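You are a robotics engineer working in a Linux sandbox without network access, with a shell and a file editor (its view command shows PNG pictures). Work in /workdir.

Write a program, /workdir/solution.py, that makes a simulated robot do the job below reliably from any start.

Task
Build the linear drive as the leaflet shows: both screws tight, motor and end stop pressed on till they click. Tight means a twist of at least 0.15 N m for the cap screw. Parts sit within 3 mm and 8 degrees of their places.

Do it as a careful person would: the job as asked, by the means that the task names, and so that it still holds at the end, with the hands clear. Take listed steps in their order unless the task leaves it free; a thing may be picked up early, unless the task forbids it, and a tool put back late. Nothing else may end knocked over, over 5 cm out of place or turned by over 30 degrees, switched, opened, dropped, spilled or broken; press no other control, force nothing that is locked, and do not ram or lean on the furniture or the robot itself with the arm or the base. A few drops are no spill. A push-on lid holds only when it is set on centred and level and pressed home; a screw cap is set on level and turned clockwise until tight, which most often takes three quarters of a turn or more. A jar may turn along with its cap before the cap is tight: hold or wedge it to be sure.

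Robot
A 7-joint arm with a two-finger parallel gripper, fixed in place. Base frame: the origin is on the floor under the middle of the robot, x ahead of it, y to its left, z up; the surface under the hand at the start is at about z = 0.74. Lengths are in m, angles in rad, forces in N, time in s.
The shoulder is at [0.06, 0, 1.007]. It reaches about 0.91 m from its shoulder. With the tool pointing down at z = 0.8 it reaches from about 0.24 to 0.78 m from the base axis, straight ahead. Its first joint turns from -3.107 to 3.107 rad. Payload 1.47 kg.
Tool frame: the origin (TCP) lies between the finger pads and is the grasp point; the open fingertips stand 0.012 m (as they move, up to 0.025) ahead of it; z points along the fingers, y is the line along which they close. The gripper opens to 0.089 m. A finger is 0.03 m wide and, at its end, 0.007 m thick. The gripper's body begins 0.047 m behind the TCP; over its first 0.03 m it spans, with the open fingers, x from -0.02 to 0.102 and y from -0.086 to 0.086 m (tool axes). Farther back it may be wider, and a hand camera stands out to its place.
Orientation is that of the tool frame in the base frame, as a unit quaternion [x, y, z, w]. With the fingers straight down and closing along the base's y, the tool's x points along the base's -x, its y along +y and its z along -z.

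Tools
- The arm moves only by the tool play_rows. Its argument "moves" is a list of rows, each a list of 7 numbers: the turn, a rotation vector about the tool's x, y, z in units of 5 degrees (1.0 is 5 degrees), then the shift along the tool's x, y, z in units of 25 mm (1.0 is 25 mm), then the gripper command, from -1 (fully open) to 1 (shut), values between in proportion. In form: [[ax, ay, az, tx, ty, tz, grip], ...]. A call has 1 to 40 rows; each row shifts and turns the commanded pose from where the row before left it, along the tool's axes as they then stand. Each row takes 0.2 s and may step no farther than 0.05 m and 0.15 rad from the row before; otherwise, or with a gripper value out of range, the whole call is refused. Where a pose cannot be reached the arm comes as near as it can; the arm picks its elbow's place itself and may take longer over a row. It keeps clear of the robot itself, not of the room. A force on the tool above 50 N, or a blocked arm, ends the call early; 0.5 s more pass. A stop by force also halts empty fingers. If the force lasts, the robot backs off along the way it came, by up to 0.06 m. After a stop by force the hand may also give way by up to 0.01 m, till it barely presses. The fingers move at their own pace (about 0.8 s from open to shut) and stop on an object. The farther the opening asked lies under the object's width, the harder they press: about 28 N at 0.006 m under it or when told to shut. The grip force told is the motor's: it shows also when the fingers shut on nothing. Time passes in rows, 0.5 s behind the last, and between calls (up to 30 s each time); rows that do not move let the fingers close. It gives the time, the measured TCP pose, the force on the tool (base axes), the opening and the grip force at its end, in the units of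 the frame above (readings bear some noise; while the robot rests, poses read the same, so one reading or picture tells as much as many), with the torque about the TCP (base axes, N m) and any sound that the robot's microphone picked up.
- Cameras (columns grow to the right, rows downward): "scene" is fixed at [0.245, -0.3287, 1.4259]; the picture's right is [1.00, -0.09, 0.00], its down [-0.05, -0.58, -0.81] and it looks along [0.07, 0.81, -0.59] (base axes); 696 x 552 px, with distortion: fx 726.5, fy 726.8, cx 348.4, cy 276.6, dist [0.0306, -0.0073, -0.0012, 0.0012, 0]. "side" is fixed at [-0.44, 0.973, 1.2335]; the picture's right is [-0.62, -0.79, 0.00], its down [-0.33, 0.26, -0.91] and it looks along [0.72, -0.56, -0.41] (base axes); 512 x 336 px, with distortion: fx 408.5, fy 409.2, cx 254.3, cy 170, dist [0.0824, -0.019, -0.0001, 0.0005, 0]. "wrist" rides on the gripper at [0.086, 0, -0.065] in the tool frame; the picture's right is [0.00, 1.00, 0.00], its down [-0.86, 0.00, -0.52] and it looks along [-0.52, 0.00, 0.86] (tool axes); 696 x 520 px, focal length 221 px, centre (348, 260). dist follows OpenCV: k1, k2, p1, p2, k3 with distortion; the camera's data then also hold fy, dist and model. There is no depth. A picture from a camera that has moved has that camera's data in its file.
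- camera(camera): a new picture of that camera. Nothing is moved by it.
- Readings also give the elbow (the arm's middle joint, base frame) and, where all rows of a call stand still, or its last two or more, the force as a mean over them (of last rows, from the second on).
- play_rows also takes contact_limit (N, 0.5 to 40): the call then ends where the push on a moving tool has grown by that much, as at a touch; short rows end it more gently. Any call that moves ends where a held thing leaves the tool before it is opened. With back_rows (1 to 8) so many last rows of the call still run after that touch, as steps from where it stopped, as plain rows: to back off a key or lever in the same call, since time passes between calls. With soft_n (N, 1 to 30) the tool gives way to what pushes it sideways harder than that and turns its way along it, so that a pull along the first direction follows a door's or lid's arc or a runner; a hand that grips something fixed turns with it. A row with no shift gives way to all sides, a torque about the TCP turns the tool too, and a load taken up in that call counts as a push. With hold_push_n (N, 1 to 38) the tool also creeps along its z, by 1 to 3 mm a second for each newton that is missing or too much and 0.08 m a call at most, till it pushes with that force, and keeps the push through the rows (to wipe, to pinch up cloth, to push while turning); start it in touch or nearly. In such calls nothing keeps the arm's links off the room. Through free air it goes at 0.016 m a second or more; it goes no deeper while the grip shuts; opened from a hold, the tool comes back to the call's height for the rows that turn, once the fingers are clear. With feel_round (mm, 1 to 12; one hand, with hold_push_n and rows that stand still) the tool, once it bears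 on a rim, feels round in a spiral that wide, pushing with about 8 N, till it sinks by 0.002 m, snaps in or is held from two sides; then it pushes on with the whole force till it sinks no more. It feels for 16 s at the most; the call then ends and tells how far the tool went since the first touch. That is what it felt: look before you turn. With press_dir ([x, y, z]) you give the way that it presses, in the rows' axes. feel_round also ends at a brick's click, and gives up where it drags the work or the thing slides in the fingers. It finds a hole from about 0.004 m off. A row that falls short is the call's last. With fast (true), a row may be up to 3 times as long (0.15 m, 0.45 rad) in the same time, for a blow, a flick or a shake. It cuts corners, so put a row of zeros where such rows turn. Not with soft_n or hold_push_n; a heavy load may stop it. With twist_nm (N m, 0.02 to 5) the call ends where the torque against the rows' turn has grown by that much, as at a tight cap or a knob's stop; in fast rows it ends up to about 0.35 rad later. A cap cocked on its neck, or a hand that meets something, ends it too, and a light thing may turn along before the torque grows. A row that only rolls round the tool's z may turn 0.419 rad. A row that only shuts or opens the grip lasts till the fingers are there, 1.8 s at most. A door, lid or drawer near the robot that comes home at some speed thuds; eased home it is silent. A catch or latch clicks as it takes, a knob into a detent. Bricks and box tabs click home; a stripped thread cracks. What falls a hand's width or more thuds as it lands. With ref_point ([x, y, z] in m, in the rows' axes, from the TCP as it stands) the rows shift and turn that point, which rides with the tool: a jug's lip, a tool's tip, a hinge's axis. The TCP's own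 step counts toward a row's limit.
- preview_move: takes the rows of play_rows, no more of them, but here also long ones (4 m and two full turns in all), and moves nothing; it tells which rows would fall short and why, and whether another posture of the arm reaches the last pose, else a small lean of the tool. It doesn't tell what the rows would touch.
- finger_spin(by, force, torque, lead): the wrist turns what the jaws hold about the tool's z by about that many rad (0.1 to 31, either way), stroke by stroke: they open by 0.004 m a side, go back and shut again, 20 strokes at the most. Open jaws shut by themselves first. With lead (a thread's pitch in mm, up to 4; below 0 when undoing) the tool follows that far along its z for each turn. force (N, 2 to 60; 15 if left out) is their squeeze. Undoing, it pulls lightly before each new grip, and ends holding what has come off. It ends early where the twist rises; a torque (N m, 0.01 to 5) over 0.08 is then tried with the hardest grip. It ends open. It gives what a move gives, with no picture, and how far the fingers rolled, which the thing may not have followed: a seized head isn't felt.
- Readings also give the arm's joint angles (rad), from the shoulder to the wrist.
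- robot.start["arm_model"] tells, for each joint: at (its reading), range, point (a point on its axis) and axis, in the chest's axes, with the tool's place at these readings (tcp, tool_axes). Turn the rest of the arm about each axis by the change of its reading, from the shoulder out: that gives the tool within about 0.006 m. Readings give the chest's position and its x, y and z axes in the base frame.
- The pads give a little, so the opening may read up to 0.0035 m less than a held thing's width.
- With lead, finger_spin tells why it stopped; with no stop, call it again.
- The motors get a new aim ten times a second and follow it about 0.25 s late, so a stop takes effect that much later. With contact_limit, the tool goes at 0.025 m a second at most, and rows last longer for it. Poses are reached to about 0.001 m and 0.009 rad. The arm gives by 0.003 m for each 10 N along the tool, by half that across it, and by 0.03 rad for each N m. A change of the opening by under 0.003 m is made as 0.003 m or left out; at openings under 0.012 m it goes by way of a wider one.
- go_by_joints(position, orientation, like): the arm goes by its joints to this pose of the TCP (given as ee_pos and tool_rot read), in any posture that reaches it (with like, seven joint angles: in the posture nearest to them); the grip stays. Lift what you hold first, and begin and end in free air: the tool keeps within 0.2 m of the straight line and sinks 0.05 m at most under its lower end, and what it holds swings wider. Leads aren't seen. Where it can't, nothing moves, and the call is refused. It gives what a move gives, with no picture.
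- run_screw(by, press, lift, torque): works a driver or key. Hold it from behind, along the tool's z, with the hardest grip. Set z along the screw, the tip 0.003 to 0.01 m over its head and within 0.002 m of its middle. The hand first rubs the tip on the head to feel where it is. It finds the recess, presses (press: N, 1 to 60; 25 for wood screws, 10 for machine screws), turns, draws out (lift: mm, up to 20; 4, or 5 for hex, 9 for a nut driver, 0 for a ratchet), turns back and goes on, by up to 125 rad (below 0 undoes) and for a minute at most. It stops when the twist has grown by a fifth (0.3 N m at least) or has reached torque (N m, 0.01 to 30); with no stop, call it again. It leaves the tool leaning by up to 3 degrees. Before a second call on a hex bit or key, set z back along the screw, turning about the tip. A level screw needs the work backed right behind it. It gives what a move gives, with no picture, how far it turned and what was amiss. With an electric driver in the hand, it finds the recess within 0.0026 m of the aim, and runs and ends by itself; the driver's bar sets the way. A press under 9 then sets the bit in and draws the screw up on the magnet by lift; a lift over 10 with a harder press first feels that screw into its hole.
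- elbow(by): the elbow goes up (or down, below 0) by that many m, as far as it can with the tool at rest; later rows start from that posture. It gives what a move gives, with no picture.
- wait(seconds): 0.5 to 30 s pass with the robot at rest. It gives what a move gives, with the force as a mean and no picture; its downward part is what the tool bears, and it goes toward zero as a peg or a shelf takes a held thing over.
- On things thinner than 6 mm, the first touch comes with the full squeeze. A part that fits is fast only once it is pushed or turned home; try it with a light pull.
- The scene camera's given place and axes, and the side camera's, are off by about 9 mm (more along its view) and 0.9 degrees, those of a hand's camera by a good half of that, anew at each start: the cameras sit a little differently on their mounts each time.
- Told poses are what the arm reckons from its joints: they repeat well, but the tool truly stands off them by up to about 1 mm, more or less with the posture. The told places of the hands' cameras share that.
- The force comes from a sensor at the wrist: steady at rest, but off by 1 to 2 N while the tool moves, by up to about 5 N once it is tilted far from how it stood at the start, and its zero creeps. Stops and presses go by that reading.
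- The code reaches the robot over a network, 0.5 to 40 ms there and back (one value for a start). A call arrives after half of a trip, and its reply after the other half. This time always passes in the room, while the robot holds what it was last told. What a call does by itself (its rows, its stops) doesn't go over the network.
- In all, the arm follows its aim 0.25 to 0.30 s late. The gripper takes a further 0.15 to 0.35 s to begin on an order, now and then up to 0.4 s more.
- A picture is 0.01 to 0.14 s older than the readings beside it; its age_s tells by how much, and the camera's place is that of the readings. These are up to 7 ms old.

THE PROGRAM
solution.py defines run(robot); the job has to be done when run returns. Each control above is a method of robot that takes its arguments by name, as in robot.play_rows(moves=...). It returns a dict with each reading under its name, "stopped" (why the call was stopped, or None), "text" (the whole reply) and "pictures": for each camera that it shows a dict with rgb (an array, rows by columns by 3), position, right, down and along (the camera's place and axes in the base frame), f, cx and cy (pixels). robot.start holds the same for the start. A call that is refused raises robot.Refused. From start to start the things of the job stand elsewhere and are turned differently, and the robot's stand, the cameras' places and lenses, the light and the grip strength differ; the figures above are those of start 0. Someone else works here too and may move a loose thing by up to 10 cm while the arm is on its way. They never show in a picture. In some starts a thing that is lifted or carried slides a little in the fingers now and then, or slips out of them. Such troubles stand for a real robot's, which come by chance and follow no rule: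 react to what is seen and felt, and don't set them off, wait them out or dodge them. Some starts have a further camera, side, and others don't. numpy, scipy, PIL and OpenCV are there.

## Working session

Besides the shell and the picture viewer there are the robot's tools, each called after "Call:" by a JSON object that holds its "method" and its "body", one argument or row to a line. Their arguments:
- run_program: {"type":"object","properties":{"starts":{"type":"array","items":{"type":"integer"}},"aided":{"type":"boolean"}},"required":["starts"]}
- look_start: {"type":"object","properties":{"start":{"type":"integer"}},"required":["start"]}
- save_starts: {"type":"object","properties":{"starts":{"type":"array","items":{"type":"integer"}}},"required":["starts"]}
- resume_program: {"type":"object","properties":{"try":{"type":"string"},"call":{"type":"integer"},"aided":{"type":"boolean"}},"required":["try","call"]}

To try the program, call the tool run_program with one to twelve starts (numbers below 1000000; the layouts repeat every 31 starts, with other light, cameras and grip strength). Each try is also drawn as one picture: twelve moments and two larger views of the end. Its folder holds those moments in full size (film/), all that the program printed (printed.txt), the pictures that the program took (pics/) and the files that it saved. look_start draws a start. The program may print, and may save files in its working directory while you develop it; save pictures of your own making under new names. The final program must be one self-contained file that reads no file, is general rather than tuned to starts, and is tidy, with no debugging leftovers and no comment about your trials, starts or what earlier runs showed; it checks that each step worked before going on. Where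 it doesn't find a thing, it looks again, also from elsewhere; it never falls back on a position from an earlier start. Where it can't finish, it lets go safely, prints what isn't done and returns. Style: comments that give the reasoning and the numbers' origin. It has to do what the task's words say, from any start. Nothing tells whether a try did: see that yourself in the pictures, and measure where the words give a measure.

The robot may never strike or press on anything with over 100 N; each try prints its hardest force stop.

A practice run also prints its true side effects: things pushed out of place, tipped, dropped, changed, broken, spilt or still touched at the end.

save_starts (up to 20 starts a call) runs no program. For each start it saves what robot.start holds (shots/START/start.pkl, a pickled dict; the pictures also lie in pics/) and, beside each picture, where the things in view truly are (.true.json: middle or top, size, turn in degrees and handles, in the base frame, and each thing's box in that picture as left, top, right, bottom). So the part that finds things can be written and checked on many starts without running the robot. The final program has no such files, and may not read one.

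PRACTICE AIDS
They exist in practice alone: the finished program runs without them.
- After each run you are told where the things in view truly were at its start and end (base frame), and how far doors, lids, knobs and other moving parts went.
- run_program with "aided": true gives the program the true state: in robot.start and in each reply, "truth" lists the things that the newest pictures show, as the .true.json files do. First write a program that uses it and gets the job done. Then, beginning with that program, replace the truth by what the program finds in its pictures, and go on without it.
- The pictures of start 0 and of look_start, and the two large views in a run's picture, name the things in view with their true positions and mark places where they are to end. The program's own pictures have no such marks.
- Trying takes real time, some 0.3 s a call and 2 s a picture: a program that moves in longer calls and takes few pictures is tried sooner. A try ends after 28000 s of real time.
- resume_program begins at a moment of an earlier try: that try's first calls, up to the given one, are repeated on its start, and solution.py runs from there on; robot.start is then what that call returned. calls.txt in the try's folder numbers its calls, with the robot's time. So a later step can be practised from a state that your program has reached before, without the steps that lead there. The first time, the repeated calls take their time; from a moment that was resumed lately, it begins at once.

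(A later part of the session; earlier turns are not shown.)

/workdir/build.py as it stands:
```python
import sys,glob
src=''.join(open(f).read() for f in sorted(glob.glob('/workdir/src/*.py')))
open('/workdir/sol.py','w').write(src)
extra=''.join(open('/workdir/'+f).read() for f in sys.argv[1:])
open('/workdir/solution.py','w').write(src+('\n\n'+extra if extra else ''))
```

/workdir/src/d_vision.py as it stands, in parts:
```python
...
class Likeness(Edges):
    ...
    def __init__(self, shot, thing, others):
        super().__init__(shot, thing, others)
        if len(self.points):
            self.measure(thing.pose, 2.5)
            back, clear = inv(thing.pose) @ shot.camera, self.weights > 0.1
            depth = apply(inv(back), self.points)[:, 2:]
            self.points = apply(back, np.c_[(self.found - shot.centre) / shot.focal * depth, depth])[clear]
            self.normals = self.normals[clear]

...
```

```bash
cd /workdir; sed -i 's/            self.normals = self.normals\[clear\]/            self.along, self.normals = self.along[clear], self.normals[clear]/' src/d_vision.py; python build.py; python t30.py key 035_start113 035_start115 035_start117 | cut -c1-150 | sed 's/  */ /g'
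```

```text
113 key 425 51 true [ 1. -0.3] 1 old [-1. 0.3] new [-1.3 0.5] gain 0.00 sh 0.80 [0. 0. 0.7] [-0.3 0.3 -0. ]
113 key 434 51 true [ 0.7 -0.4] 0 old [-0.7 0.4] new [-1.2 -0.1] gain 0.00 sh 0.67 [0.5 0. 0. ] [ 0.5 -0.1 -0.9]
113 key 441 51 true [ 1.3 -0.4] 0 old [-1.3 0.4] new [-3.7 1. ] gain 0.00 sh 0.63 [0.5 0. 0. ] [-0.6 0.9 -2.1]
113 key 451 51 true [0.8 0.2] 0 old [-0.8 -0.2] new [-2.9 0.2] gain 0.00 sh 0.61 [0.5 0. 0. ] [-0.4 0.7 -1.9]
113 key 461 51 true [1. 0.3] 0 old [-1. -0.3] new [-1.8 -0.7] gain 0.00 sh 0.67 [0.5 0. 0. ] [ 0.4 0.1 -1. ]
113 key 471 51 true [ 0.9 -0.3] 0 old [-0.9 0.3] new [-2.9 0.6] gain 0.00 sh 0.59 [0.5 0. 0. ] [-0.4 0.7 -1.9]
113 key 481 51 true [1.4 0.3] 1 old [-1.4 -0.3] new [-3.6 0.1] gain 0.00 sh 0.67 [0.5 0. 0. ] [-0.4 0.8 -1.9]
113 key 491 51 true [ 1.1 -0.2] 0 old [-1.1 0.2] new [-3.2 0.5] gain 0.00 sh 0.61 [0.5 0. 0. ] [-0.4 0.8 -1.8]
113 key 498 51 true [ 0.8 -0.1] 0 old [-0.8 0.1] new [-3.1 0.4] gain 0.00 sh 0.57 [1. 0. 0.] [-0.3 0.8 -2. ]
113 key 509 51 true [0.7 0.1] 0 old [-0.7 -0.1] new [-1.4 -0.4] gain 0.00 sh 0.80 [0.5 0. 0. ] [ 0.3 0.1 -0.7]
113 key 517 51 true [1.4 5.7] 1 old [-1.4 -0.5] new [-0.6 -0.4] gain 0.43 sh 0.84 [-5.5 0. 0. ] [-5.3 -0.2 0.7]
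113 key 524 51 true [1.7 5.6] 1 old [-1.7 -0.4] new [-1.1 -0.1] gain 0.00 sh 0.76 [0. 0. 0.] [-0.2 0.3 0.2]
113 key 534 51 true [1.6 5.7] 1 old [-1.6 -0.5] new [-2.1 0.6] gain 0.00 sh 0.75 [0. 0. 0.] [-1. 0.7 -0.7]
113 key 543 51 true [1.5 5.8] 1 old [-1.5 -0.6] new [-0.9 -0.3] gain 0.00 sh 0.78 [0. 0. 0.] [-0.2 0.1 0.1]
113 key 553 51 true [0.7 5.2] 1 old [-0.6 0. ] new [-0. 0.2] gain 0.00 sh 0.76 [0. 0. 0.] [-0.1 0.1 0. ]
113 key 563 51 true [ 1.4 10.1] 2 old [ 0.2 -2.4] new [-1. -0.6] gain 0.16 sh 0.72 [-4.5 1.5 0.6] [-4.3 1.2 1.1]
113 key 573 51 true [1.3 9.9] 2 old [ 0.3 -2.2] new [-1.6 0.3] gain 0.00 sh 0.73 [-0.5 0.5 0. ] [-0.6 0.6 -0.2]
113 key 583 51 true [1.7 9.8] 2 old [-0.1 -2.1] new [-6.5 3.3] gain 0.01 sh 0.69 [-0.5 0.5 0. ] [-3.7 2.4 -3.2]
113 key 593 51 true [1.8 9.8] 3 old [-0.2 -2.1] new [-1.5 0.1] gain 0.01 sh 0.67 [-0.5 0.5 0. ] [-0.4 0.5 0.4]
113 key 602 51 true [ 2.3 14.7] 4 old [ 3. -4.] new [-7.1 3.2] gain 0.19 sh 0.67 [-6. 2. 0.] [-8.4 3.4 -2.1]
113 key 611 51 true [ 1.2 14.9] 2 old [ 4.1 -4.2] new [-7.1 4.5] gain 0.00 sh 0.76 [-0.5 0. 0. ] [-1.5 0.8 -0.5]
115 key 408 54 true [-0. 0.4] 0 old [ 0. -0.4] new [0. 0.2] gain 0.00 sh 0.83 [-1. 0.5 0. ] [-0.6 0.3 0.4]
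115 key 417 54 true [-0.4 -0.2] 0 old [0.4 0.2] new [-0.7 1.5] gain 0.01 sh 0.74 [-1. 0.5 0. ] [-1.3 0.7 -0.4]
115 key 427 54 true [-0.9 0.3] 1 old [ 0.9 -0.3] new [0.3 0.7] gain 0.00 sh 0.69 [0. 0. 0.] [-1. 0.5 -0.1]
115 key 435 54 true [-0.2 -0.7] 1 old [0.2 0.7] new [-0.4 1.7] gain 0.00 sh 0.70 [-0.5 0.5 0. ] [-1. 0.5 -0.1]
115 key 445 54 true [2.8 4. ] 2 old [-2.8 1. ] new [-2.3 1.3] gain 0.26 sh 0.72 [-5. -3. -2.9] [-5.4 -3. -3.4]
115 key 450 54 true [1.8 3.6] 8 old [-1.8 1.4] new [-0.9 0.8] gain 0.00 sh 0.76 [0.5 0. 0. ] [ 0.9 -0.2 0.1]
115 key 457 54 true [1.7 3.4] 7 old [-1.8 1.6] new [-0.6 0.9] gain 0.00 sh 0.80 [0.5 0. 0. ] [ 1.1 -0.3 0.2]
115 key 464 54 true [2.3 3.5] 7 old [-2.3 1.5] new [-1. 0.7] gain 0.00 sh 0.81 [0.5 0. 0. ] [ 1.1 -0.3 0.3]
115 key 471 54 true [2.5 3.5] 8 old [-2.5 1.5] new [-1.5 0.9] gain 0.00 sh 0.81 [0.5 0. 0. ] [ 1. -0.3 0. ]
115 key 478 54 true [2.4 3.5] 7 old [-2.4 1.5] new [-1.1 0.7] gain 0.00 sh 0.81 [0.5 0. 0. ] [ 1.1 -0.3 0.3]
115 key 485 54 true [2.3 3.7] 7 old [-2.3 1.3] new [-1.3 0.7] gain 0.00 sh 0.81 [0.5 0. 0. ] [ 0.9 -0.2 0.1]
115 key 492 54 true [2.2 3.5] 7 old [-2.2 1.5] new [-1.3 0.9] gain 0.00 sh 0.83 [0.5 0. 0. ] [ 1. -0.2 0.2]
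115 key 499 54 true [2.7 3.5] 7 old [-2.7 1.5] new [-1.7 0.8] gain 0.00 sh 0.81 [0.5 0. 0. ] [ 1. -0.2 0.1]
115 key 506 54 true [2.6 3.5] 7 old [-2.6 1.5] new [-1.7 0.9] gain 0.00 sh 0.78 [0.5 0. 0. ] [ 0.9 -0.2 0.1]
115 key 512 54 true [2.6 3.4] 7 old [-2.7 1.6] new [-1.5 0.9] gain 0.00 sh 0.80 [0.5 0. 0. ] [ 1.1 -0.3 0.3]
115 key 519 54 true [2.7 3.4] 8 old [-2.7 1.6] new [-1.6 0.8] gain 0.00 sh 0.83 [0.5 0. 0. ] [ 1.1 -0.3 0.2]
115 key 523 54 true [2.3 3.3] 8 old [-2.3 1.7] new [-1.5 1.2] gain 0.00 sh 0.85 [0.5 0. 0. ] [ 0.9 -0.2 -0. ]
115 key 530 54 true [2.7 3.5] 8 old [-2.7 1.5] new [-1.8 0.9] gain 0.00 sh 0.80 [0.5 0. 0. ] [ 1. -0.2 0.1]
115 key 534 54 true [2.2 3.5] 7 old [-2.2 1.5] new [-1.1 0.8] gain 0.00 sh 0.87 [0.5 0. 0. ] [ 1. -0.3 0.2]
117 key 643 54 true [-0.6 0.2] 0 old [ 0.6 -0.2] new [-0.9 0.7] gain 0.01 sh 0.61 [0. 0. 0.3] [-1. 0.8 -1. ]
117 key 652 54 true [-0.9 -0.2] 0 old [0.9 0.2] new [-0. 0.9] gain 0.00 sh 0.63 [0. 0. 0.] [-0.7 0.6 -0.5]
117 key 660 54 true [-0.5 0.1] 0 old [ 0.5 -0.1] new [-0.5 0.6] gain 0.00 sh 0.61 [0. 0. 0.] [-0.7 0.6 -0.6]
117 key 670 54 true [-0.7 -0.7] 0 old [0.7 0.7] new [-0.3 1.4] gain 0.00 sh 0.62 [0. 0. 0.3] [-0.7 0.6 -0.5]
117 key 679 54 true [-0.3 0.1] 0 old [ 0.3 -0.1] new [-0.5 0.5] gain 0.00 sh 0.65 [0. 0. 0.3] [-0.6 0.5 -0.4]
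117 key 689 54 true [-0.2 -0.2] 0 old [0.2 0.2] new [-0.7 0.8] gain 0.00 sh 0.61 [0. 0. 0.] [-0.6 0.5 -0.5]
117 key 699 54 true [ 0.2 -0.3] 0 old [-0.2 0.3] new [-1.1 0.9] gain 0.00 sh 0.63 [0. 0. 0.] [-0.7 0.5 -0.5]
117 key 709 54 true [0.2 0.5] 0 old [-0.2 -0.5] new [-1.2 0.2] gain 0.00 sh 0.62 [0. 0. 0.] [-0.7 0.6 -0.6]
117 key 718 54 true [-0.7 0.1] 0 old [ 0.7 -0.1] new [0.5 0.1] gain 0.00 sh 0.66 [0. 0. 0.] [-0.2 0.3 0. ]
117 key 725 54 true [-0. -0.1] 0 old [0. 0.1] new [-0.1 0.3] gain 0.00 sh 0.72 [0. 0. 0.] [-0.2 0.1 -0. ]
117 key 733 54 true [-0.2 0.6] 0 old [ 0.2 -0.6] new [-0.5 -0.2] gain 0.00 sh 0.72 [0. 0. 0.3] [-0.4 0.5 -0.3]
117 key 743 54 true [-0.3 0.5] 0 old [ 0.3 -0.5] new [-0.6 -0. ] gain 0.00 sh 0.73 [0. 0. 0.3] [-0.5 0.5 -0.5]
117 key 753 54 true [-0.7 0.1] 0 old [ 0.7 -0.1] new [-0. 0.3] gain 0.00 sh 0.70 [0. 0. 0.] [-0.4 0.5 -0.3]
117 key 760 54 true [-0.7 0.4] 0 old [ 0.7 -0.4] new [-0. -0.] gain 0.00 sh 0.70 [0. 0. 0.] [-0.4 0.5 -0.3]
117 key 770 54 true [0.1 0.5] 0 old [-0.1 -0.5] new [-0.8 -0.1] gain 0.00 sh 0.69 [0. 0. 0.] [-0.4 0.6 -0.2]
117 key 780 54 true [-0.8 0.2] 0 old [ 0.8 -0.2] new [0. 0.2] gain 0.00 sh 0.67 [0. 0. 0.] [-0.4 0.6 -0.3]
117 key 790 54 true [-0.7 -0.3] 0 old [0.7 0.3] new [-0.1 0.7] gain 0.00 sh 0.70 [0. 0. 0.] [-0.4 0.6 -0.3]
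117 key 801 54 true [-0.6 3.7] 0 old [0.6 0. ] new [0.8 0. ] gain 0.43 sh 0.81 [-4. 0. 0.] [-3.7 -0. 0.3]
117 key 809 54 true [-0.5 3.7] 0 old [0.5 0. ] new [0.7 0.3] gain 0.00 sh 0.83 [0. 0. 0.] [-0.3 -0.2 -0.2]
117 key 1085 54 true [0.6 0.2] 0 old [-0.6 -0.2] new [-0.6 -0.2] gain 0.00 sh 0.76 [0. 0. 0.] [-0. 0. -0.]
```

```bash
cd /workdir && cat src/a_base.py src/b_arm.py src/c_shapes.py
```

```text
import collections
import contextlib
import functools
import itertools

import cv2
import numpy as np
from scipy.optimize import least_squares
from scipy.spatial import ConvexHull
from scipy.spatial.transform import Rotation

MM = 1e-3
DEG = np.pi / 180
TABLE = 0.74                        # height of the bench top, from the task
UP = np.array([0.0, 0.0, 1.0])
inv, norm = np.linalg.inv, np.linalg.norm


class Trouble(Exception):
    """A step went wrong in a way that a fresh look and another try may mend."""


class Stuck(Exception):
    """The job can't be finished."""


# ---------------------------------------------------------------- poses (4 x 4 matrices, also in stacks)

def wrap(angle, period=2 * np.pi):
    return (angle + period / 2) % period - period / 2


def heading(angle):
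    return np.stack([np.cos(angle), np.sin(angle), np.zeros_like(angle, dtype=float)], -1)


def pose(place=(0, 0, 0), turn=(0, 0, 0)):
    """The pose with this origin and this rotation vector."""
    place, turn = np.broadcast_arrays(np.asarray(place, float), np.asarray(turn, float))
    out = np.zeros(place.shape[:-1] + (4, 4))
    out[..., :3, :3] = Rotation.from_rotvec(turn.reshape(-1, 3).copy()).as_matrix().reshape(out[..., :3, :3].shape)
    out[..., :3, 3] = place
    out[..., 3, 3] = 1
    return out


def upright(place, yaw=0.0):
    return pose(place, np.multiply.outer(yaw, UP))


def tool_pose(place, yaw, lean=0.0):
    """Fingers down with the camera side toward yaw; a lean over 0 lifts the camera side."""
    return upright(place, yaw) @ np.diag([1.0, -1, -1, 1]) @ pose(turn=np.multiply.outer(lean, [0, 1, 0]))


def shifted(frame, by):
    return pose(by) @ frame


def apply(frame, points):
    return np.asarray(points, float) @ np.swapaxes(frame[..., :3, :3], -1, -2) + (
        frame[..., None, :3, 3] if frame.ndim > 2 else frame[:3, 3])


def yaw_of(frame):
    return np.arctan2(frame[..., 1, 0], frame[..., 0, 0])


def tilt_of(frame):
    return np.arccos(np.clip(frame[..., 2, 2], -1, 1))


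def turn_of(matrix):
    return Rotation.from_matrix(matrix[..., :3, :3]).as_rotvec()


def unit(vectors):
    return vectors / (norm(vectors, axis=-1, keepdims=True) + 1e-12)


# ---------------------------------------------------------------- the arm

OPEN = 0.0887                       # widest opening, as the gripper reads it


def fingertip(opening):
    """How far the tips stand ahead of the TCP: the fingers swing on 55 mm links (12 mm open, 25 mm at most)."""
    return np.sqrt(0.055 ** 2 - (opening / 2 - 0.0089) ** 2) - 0.030


class Arm:
    """The arm's readings, its kinematics, and moves to poses in the base frame."""

    def __init__(self, robot):
        self.robot = robot
        model = robot.start["arm_model"]
        chest = np.array(robot.start["chest position"])
        self.zero, self.limits = np.array(model["at"]), np.array(model["range"])
        self.pivots = np.array(model["point"]) + chest
        self.axes = np.array(model["axis"]) / norm(model["axis"], axis=1)[:, None]
        self.home = pose(chest + model["tcp"], turn_of(np.array(model["tool_axes"]).T))
        self.opening = OPEN
        self.laden = 0.0                            # the width of what the fingers hold
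        self.heard = ""
        self.note(robot.start)

    def note(self, reply):
        self.reply = reply
        self.pose = pose(reply["ee_pos"], Rotation.from_quat(reply["tool_rot"]).as_rotvec())
        self.joints = np.array(reply["joint angles"])
        self.force = np.array(reply.get("mean force", reply["ft_force"]))
        self.width = reply["gripper_width"]
        self.heard += str(reply.get("heard") or "") + " "
        if self.laden and (self.width < self.laden - 4 * MM or "left the tool" in (reply["stopped"] or "")):
            self.laden = 0.0
            raise Trouble("a part has slipped out of the fingers")
        return reply["stopped"]

    def bearing(self, place):
        """The direction from the shoulder to a place."""
        away = place - self.pivots[0]
        return np.arctan2(away[..., 1], away[..., 0])

    def chain(self, joints):
        """Tool poses, joint places and joint axes for a stack of joint angles."""
        frame = np.tile(np.eye(4), (len(joints), 1, 1))
        pivots, axes = [], []
        for pivot, axis, angle in zip(self.pivots, self.axes, (joints - self.zero).T):
            pivots.append(frame[:, :3, :3] @ pivot + frame[:, :3, 3])
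            axes.append(frame[:, :3, :3] @ axis)
            frame = frame @ pose(pivot, np.outer(angle, axis)) @ pose(-pivot)
        return frame @ self.home, np.stack(pivots, 1), np.stack(axes, 1)

    def solve(self, targets, seed=None):
        """Joint angles for a stack of tool poses, and what each posture costs (infinite: out of reach).

        The spare joint keeps the elbow on top, and swings it only to keep the wrist's joints off their stops.
        """
        count = len(targets)
        if seed is None:                            # the wrist may be straight or rolled either way
            rolls = np.repeat([0.0, -1.5, 1.5], count)
            targets = np.tile(targets, (3, 1, 1))
            joints = np.tile([0, 0.3, 0, 1.7, 0, 0.8, 0], (3 * count, 1))
            joints[:, 0], joints[:, 4] = self.bearing(targets[:, :3, 3]), rolls
            joints[:, 6] = wrap(joints[:, 0] - yaw_of(targets) - rolls)
        else:
            joints = np.broadcast_to(seed, (count, 7)).copy()
        for _ in range(18):
            tool, pivots, axes = self.chain(joints)
            miss = np.c_[targets[:, :3, 3] - tool[:, :3, 3], turn_of(targets @ inv(tool)) * 0.3]
            jacobian = np.concatenate([np.cross(axes, tool[:, None, :3, 3] - pivots), axes * 0.3], 2)
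            over = joints - np.clip(joints, self.limits[:, 0] + 0.5, self.limits[:, 1] - 0.5)
            pull = 9 * over + joints * [0, 0, 1, 0, 0.03, 0, 0]
            stiff = 9 * (over != 0) + np.array([0.3, 0.3, 1, 0.3, 0.3, 0.3, 0.3])
            gram = jacobian @ np.swapaxes(jacobian, 1, 2) + 1e-5 * stiff[..., None] * np.eye(7)
            step = np.linalg.solve(gram, jacobian @ miss[..., None] - 1e-5 * pull[..., None])[..., 0]
            joints += step * np.minimum(1, 0.5 / abs(step).max(1, keepdims=True, initial=1e-9))
        # The arm is stretched straight at 0.4 rad of joint 4; nearer than 0.3 rad to that it follows badly.
        good = (norm(miss, axis=1) < MM) & (abs(over).max(1) < 0.35) & (joints[:, 3] > 0.7) & (abs(joints[:, 2]) < 1)
        good &= joints[:, 1] > -1.4                 # leaning back farther, it folds onto itself
        cost = np.where(good, (pull * joints).sum(1) / 3 + np.maximum(1.1 - joints[:, 3], 0), np.inf)
        best = np.argmin(cost.reshape(-1, count), 0) * count + np.arange(count)
        return joints[best], cost[best]

    def play(self, rows, **options):
        grip = float(np.clip(1 - 2 * self.opening / OPEN, -1, 1))
        return self.note(self.robot.play_rows(moves=[[*map(float, row), grip] for row in rows], **options))

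    def line(self, target, step=0.03, **options):
        """Go straight to a pose in steps of that length and come to rest; tells why it stopped short, if it did."""
        change = inv(self.pose) @ target
        shift, turn = change[:3, 3], turn_of(change)
        count = int(np.clip(np.ceil(max(norm(shift) / step, norm(turn) / 0.1)), 1, 39))
        rows = [np.r_[turn / count / (5 * DEG), pose(turn=-turn * i / count)[:3, :3] @ shift / count / 0.025]
                for i in range(count)]
        return self.play(rows + [np.zeros(6)], **options)

    def reach(self, target):
        """The same through free air, unless the tool is there already."""
        return self.line(target) if norm((target - self.pose)[:3, 3]) > 2 * MM else None

    def rise(self, by, step=0.03, **options):
        return self.line(shifted(self.pose, UP * by), step, **options)

    def home_in(self, target, point=(0, 0, 0), **options):
        """Go to a pose, and mend what is left at that point of the tool's frame: aims come in steps of 0.7 mm."""
        for _ in range(4):
            if norm((apply(target, point) - apply(self.pose, point)) * [1, 1, 0.5]) < 0.35 * MM:
                break
            if stopped := self.line(target, **options):
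                return stopped

    def jump(self, joints):
        """Go by the joints, which also puts the elbow where solve wants it."""
        target = self.chain(joints[None])[0][0]
        quaternion = Rotation.from_matrix(target[:3, :3]).as_quat()
        return self.note(self.robot.go_by_joints(position=target[:3, 3].tolist(), orientation=quaternion.tolist(),
                                                 like=joints.tolist()))

    def grip(self, opening):
        self.opening = min(max(opening, 0.0), OPEN)
        return self.play([np.zeros(6)] * 2)


# ---------------------------------------------------------------- shapes, in mm, measured on the parts

class Solid:
    """A prism between two heights; flat is the signed distance to its outline, blunt the radius of its rims.

    With no paint it is a hole.
    """

    def __init__(self, flat, low, high, paint, x=0, y=0, z=0, turn=(0, 0, 0), blunt=0):
        self.flat, self.low, self.high, self.paint, self.blunt = flat, low, high, paint, blunt
        self.frame, self.ends = pose((x, y, z), turn), (low, high)
        rays, reach = heading(np.linspace(0, 2 * np.pi, 1441))[:, :2], np.zeros(1441)
        for step in 256 * 0.5 ** np.arange(17):
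            reach += step * (flat(*(rays.T * (reach + step))) < 0)
        self.outline = rays * reach[:, None]
        self.arc = np.r_[0, np.cumsum(norm(np.diff(self.outline, axis=0), axis=1))]

    def distance(self, points):
        x, y, z = ((points - self.frame[:3, 3]) @ self.frame[:3, :3]).T
        side, end = self.flat(x, y) + self.blunt, np.maximum(self.ends[0] - z, z - self.ends[1]) + self.blunt
        return np.hypot(np.maximum(side, 0), np.maximum(end, 0)) + np.minimum(np.maximum(side, end), 0) - self.blunt

    def hull(self):
        corners = self.outline[np.argmax(self.outline @ heading(np.arange(16) * np.pi / 8)[:, :2].T, 0)]
        return apply(self.frame, np.c_[np.tile(corners, (2, 1)), np.repeat([self.low, self.high], 16)])

    def ring(self, height, gap):
        """Points round the outline at one height, about gap apart, and the outline's direction there."""
        count = max(int(self.arc[-1] / gap), 12)
        along = (np.arange(count) + 0.5) / count * self.arc[-1]
        ahead, behind = (apply(self.frame, np.c_[np.interp(s, self.arc, self.outline[:, 0]),
                                                 np.interp(s, self.arc, self.outline[:, 1]), np.full(count, height)])
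                         for s in (along + 0.05, along - 0.05))
        return (ahead + behind) / 2, unit(ahead - behind)


def rod(radius, *rest, **place):
    return Solid(lambda x, y: np.hypot(x, y) - radius, *rest, **place)


def slab(half_x, half_y, *rest, corner=0.0, **place):
    def flat(x, y):
        x, y = abs(x) - half_x + corner, abs(y) - half_y + corner
        return np.hypot(np.maximum(x, 0), np.maximum(y, 0)) + np.minimum(np.maximum(x, y), 0) - corner
    return Solid(flat, *rest, **place)


def half_rod(radius, *rest):
    return Solid(lambda x, y: np.maximum(np.hypot(x + 7, y) - radius, -x - 7), *rest, x=7)


def hexagon(half_width, *rest):
    return Solid(lambda x, y: np.hypot(x, y) * np.cos(wrap(np.arctan2(y, x), np.pi / 3)) - half_width, *rest)


def toothed(teeth, *rest):
    """A gear of module 2.5 with a tooth on its x axis: the tips stand a module above the pitch circle."""
    def flat(x, y):
        off = abs(wrap(np.arctan2(y, x) * teeth)) / np.pi
        return np.hypot(x, y) - 1.25 * teeth - np.clip((0.4 - off) * 10, -3.1, 2.3)
    return Solid(flat, *rest)


class Shape:
    """Solids added and cut in their order. It looks the same when turned by period about its z (0: by any angle)."""

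    def __init__(self, *solids, period=0.0):
        self.solids, self.period = solids, period
        self.hulls, self.paints = zip(*[(solid.hull() * MM, solid.paint) for solid in solids if solid.paint])
        self.low, self.high = np.vstack(self.hulls).min(0), np.vstack(self.hulls).max(0)
        self.middle, (_, self.width, self.size) = (self.low + self.high) / 2, np.sort(self.high - self.low)
        self.flip = pose(2 * self.middle[2] * UP, (np.pi, 0, 0))
        self.gap = np.sqrt(self.size / MM) / 3                  # some hundred edge points, whatever the size
        for hole in (solid for solid in solids if not solid.paint):     # its open ends go on, else they seem lidded
            beyond = [self.distance(hole.ring(z, 5)[0] * MM).min() for z in (hole.low - 0.5, hole.high + 0.5)]
            hole.ends = np.where(np.array(beyond) > 0, (-999, 999), (hole.low, hole.high))

    def distance(self, points):
        total = np.full(len(points), np.inf)
        for solid in self.solids:
            here = solid.distance(points / MM) * MM
            total = np.minimum(total, here) if solid.paint else np.maximum(total, -here)
        return total

    def paint(self, points):
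        """The paint at each point; none outside."""
        names = np.full(len(points), "", object)
        for solid in self.solids:
            names[solid.distance(points / MM) < 0] = solid.paint or ""
        return names

    def rims(self):
        """Points on the edges and the edges' directions: of four spots round such a point, one lies in the part,
        or two of different paint."""
        found = []
        for solid in self.solids:
            for height in (solid.low, solid.high):
                points, along = solid.ring(height, self.gap)
                axis = solid.frame[:3, 2]
                spots = np.sort([self.paint((points + i * axis + j * np.cross(along, axis)) * MM)
                                 for i in (-0.2, 0.2) for j in (-0.2, 0.2)], 0)
                keep = (spots[1] == "") & (spots[2] != spots[3])
                found.append((points[keep] * MM, along[keep]))
        return tuple(map(np.vstack, zip(*found)))

    def edges(self, eye):
        """The rims, and the lines where a wall turns away from an eye at this place."""
        found = [self.rims]
        for solid in self.solids:
            axis = solid.frame[:3, 2]
            for height, end in ((solid.low, -axis), (solid.high, axis)) if solid.blunt else ():
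                points, along = solid.ring(height, self.gap / 2)
                side, out = np.cross(along, axis), unit(np.cross(along, eye / MM - points))
                keep = (out @ end) * (out * side).sum(1) > 0    # a rounded rim shows only where it is the outline
                points += solid.blunt * (out * np.sign(out @ end)[:, None] - end - side)
                found.append((points[keep] * MM, along[keep]))
            if solid.paint and solid.high - solid.low > 3 * self.gap:
                foot, along = solid.ring(solid.low, 0.3)
                facing = (np.cross(along, axis) * (eye / MM - foot)).sum(1) > 0
                rise = np.arange(self.gap, solid.high - solid.low - self.gap / 2, self.gap)
                points = (foot[facing != np.roll(facing, 1), None] + rise[:, None] * axis).reshape(-1, 3) * MM
                points = points[abs(self.distance(points)) < 0.05 * MM]
                found.append((points, np.tile(axis, (len(points), 1))))
        return tuple(map(np.vstack, zip(*found)))

    @functools.cache
    def skin(self, gap, out=0.0):
        """Points about gap apart on the surface, or that far out from it."""
        spans = [np.arange(a - out - gap / 3, b + out + gap, gap) for a, b in zip(self.low, self.high)]
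        points = np.stack(np.meshgrid(*spans), -1).reshape(-1, 3)
        points = points[abs(self.distance(points) - out) < 0.6 * gap]
        for _ in range(3):
            here = self.distance(points)
            slope = np.stack([self.distance(points + 1e-5 * axis) - here for axis in np.eye(3)], 1)
            points = points - unit(slope) * (here - out)[:, None]
        return points[abs(self.distance(points) - out) < 0.1 * MM]


def bearing(radius, height, seal_out, seal_in, bore, seal):
    return Shape(rod(radius, 0, height, "steel"), rod(seal_out, 0, height, seal), rod(seal_in, 0, height, "steel"),
                 rod(bore, 0, height, None))


ALONG_X, ALONG_Y = (0, np.pi / 2, 0), (np.pi / 2, 0, 0)
SPINDLE_AXIS, PINION_AXIS = -20.0, 32.5             # on the housing's x; the gears' pitch radii add up to 52.5
SCREW_HOLES, DOWELS = [(57.3, 36.9), (-57.3, -36.9)], [(-57.3, 36.9), (57.3, -36.9)]
NEST = slab(97.5, 61.5, 0, 5, "dark"), slab(77.6, 58, 5, 17.5, "dark"), slab(69, 49, 5, 17.5, None)
HOUSING = (slab(68, 48, 5, 46.5, "light", corner=8), rod(41.1, 16, 46.5, None, SPINDLE_AXIS),
           rod(28.05, 16, 46.5, None, 32.7), *[rod(4.1, 25, 46.5, None, *at) for at in SCREW_HOLES],
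           rod(18, 11, 16, None, SPINDLE_AXIS), rod(9, 16, 22, "light", PINION_AXIS),
           rod(4, 22, 32, "steel", PINION_AXIS), *[rod(3, 46.5, 54.8, "steel", *at) for at in DOWELS])
SHAPES = {
    "nest": Shape(*NEST, period=np.pi),
    "housing": Shape(*HOUSING, period=2 * np.pi),
    "housing in its nest": Shape(*NEST, *HOUSING, period=2 * np.pi),
    "leaflet": Shape(slab(210, 1, 0, 306, "print", turn=(-np.pi / 6, 0, 0)), period=2 * np.pi),
    "robot": Shape(rod(85, 0, 350, "light")),
    "spindle stand": Shape(slab(62.8, 27.8, 0, 5, "dark", 35), rod(17, 5, 47, "dark"), rod(16.5, 5, 23, "dark", 70),
                           rod(11, 5, 47, None), rod(5, 5, 23, None, 70), period=2 * np.pi),
    "key stand": Shape(slab(55.8, 46.8, 0, 4, "blue", 0, -24.8), slab(17.4, 17.4, 4, 43.7, "blue", corner=4),
                       slab(53, 18, 4, 20, "blue", 0, -51, corner=4), rod(5, 4, 43.7, None),
                       *[rod(4.5, 4, 20, None, x, -51) for x in (-17.5, 17.5)], period=2 * np.pi),
    "black bearing": bearing(17.5, 11, 14.65, 10.4, 7.5, "dark"),
    "orange bearing": bearing(21, 12, 18, 13.2, 10, "orange"),
    "gear": Shape(toothed(28, 0, 12, "light"), rod(16.9, 12, 23, "light"), period=np.pi / 14),
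    "gear hub": Shape(rod(16.9, 0, 23, "light"), hexagon(8.8, 0, 23, None), period=np.pi / 3),
    "pinion": Shape(toothed(14, 0, 12, "brass"), rod(9.8, 12, 24, "brass"), rod(4.1, 0, 24, None), period=np.pi / 7),
    "spindle": Shape(rod(8, 0, 166.5, "steel"), rod(10, 33, 61, "steel"), rod(6, 166.5, 178.7, "steel"),
                     rod(4.7, 178.7, 180, "steel")),
    "cover": Shape(slab(68, 48, 0, 5, "blue", corner=8), rod(25.7, 5, 15.3, "blue", SPINDLE_AXIS),
                   rod(22.3, 5, 11.4, "blue", PINION_AXIS), rod(21.3, 9, 15.3, None, SPINDLE_AXIS),
                   rod(13, 0, 9, None, SPINDLE_AXIS), rod(19.2, 5, 11.4, None, PINION_AXIS),
                   rod(4.8, 0, 5, None, PINION_AXIS), *[rod(4.2, 0, 5, None, *at) for at in SCREW_HOLES],
                   *[rod(3.1, 0, 5, None, *at) for at in DOWELS], period=2 * np.pi),
    "screw": Shape(rod(4, 0, 13, "dark"), rod(6.5, 13, 21, "dark"), rod(3.3, 17, 21, None)),
    "key": Shape(slab(11, 9, -38, 38, "orange", z=97, turn=ALONG_X, corner=7, blunt=7), rod(3.2, 0, 87, "dark"),
                 period=np.pi),
    "ring": Shape(rod(23, 0, 10, "red"), rod(10.5, 0, 10, None)),
    "half nut": Shape(half_rod(14.9, 0, 24, "brass"), half_rod(13.3, 24, 26, "brass"), rod(8.8, 0, 26, None),
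                      period=2 * np.pi),
    "carriage": Shape(rod(20, 0, 33.3, "green"), rod(15.4, 0, 26, None), rod(8.8, 26, 33.3, None),
                      *[rod(4, *span, "steel", z=17, turn=ALONG_Y) for span in ((-27.5, -20), (20, 27.5))],
                      period=np.pi),
    "motor": Shape(rod(18.6, 15.5, 71, "dark"), rod(16.6, 71, 73, "dark"), rod(4, 0, 15.5, "steel"),
                   rod(6, 73, 76, "steel")),
    "end stop": Shape(rod(13, 0, 18, "yellow"), rod(4.8, 0, 13, None)),
}


@functools.cache
def hand_shape(opening):
    """The hand in the tool's frame at an opening in whole mm: body, camera, and each finger with its links."""
    half, tip = opening / 2, fingertip(opening * MM) / MM
    link = np.array([half + 12, tip - 42]), np.array([np.interp(opening, [0, 40, 89], [43, 58, 74]), -60])
    solids = [slab(24.5, 51, -90, -47, "light", 3.5, corner=12), slab(37.5, 51, -160, -85, "light", corner=30),
              slab(12, 16, -125, -88, "dark", -45),
              slab(12, 13, -24, 0, "dark", 85.5, 0, -77.7, turn=(0, -0.55, 0)),
              slab(8, 10, -56, 0, "dark", 80, 0, -95, turn=(0, 0.94, 0))]
    for side in (-1, 1):
        (y, z), (dy, dz) = link[0], link[1] - link[0]
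        solids += [slab(15.5, 3.5, tip - 9, tip, "dark", 0, side * (half + 3.5)),
                   slab(15.5, 6.5, tip - 42, tip - 9, "dark", 0, side * (half + 6.5)),
                   slab(9, 11, -4, np.hypot(dy, dz) + 8, "dark", 0, side * y, z,
                        turn=(-side * np.arctan2(dy, dz), 0, 0))]
    return Shape(*solids)


class Thing:
    def __init__(self, name, where, shape=None):
        self.name, self.pose, self.shape = name, where, shape or SHAPES[name]
        self.fixed = False                          # a fixture, or a part that is built in
        self.checked = False                        # it has been looked at from near by since it was last touched

    @property
    def middle(self):
        return apply(self.pose, self.shape.middle)

    @property
    def bottom(self):
        return apply(self.pose, np.vstack(self.shape.hulls))[:, 2].min()

    @property
    def upright(self):
        return self.pose[2, 2] > 0.999


def distance(things, points, limit):
    """From each point to the nearest of the things, up to a limit; below 0 inside one."""
    total = np.full(len(points), limit)
    for thing in things:
        local = apply(inv(thing.pose), points)
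        near = ((local > thing.shape.low - limit) & (local < thing.shape.high + limit)).all(1)
        if near.any():
            total[near] = np.minimum(total[near], thing.shape.distance(local[near]))
    return total
```

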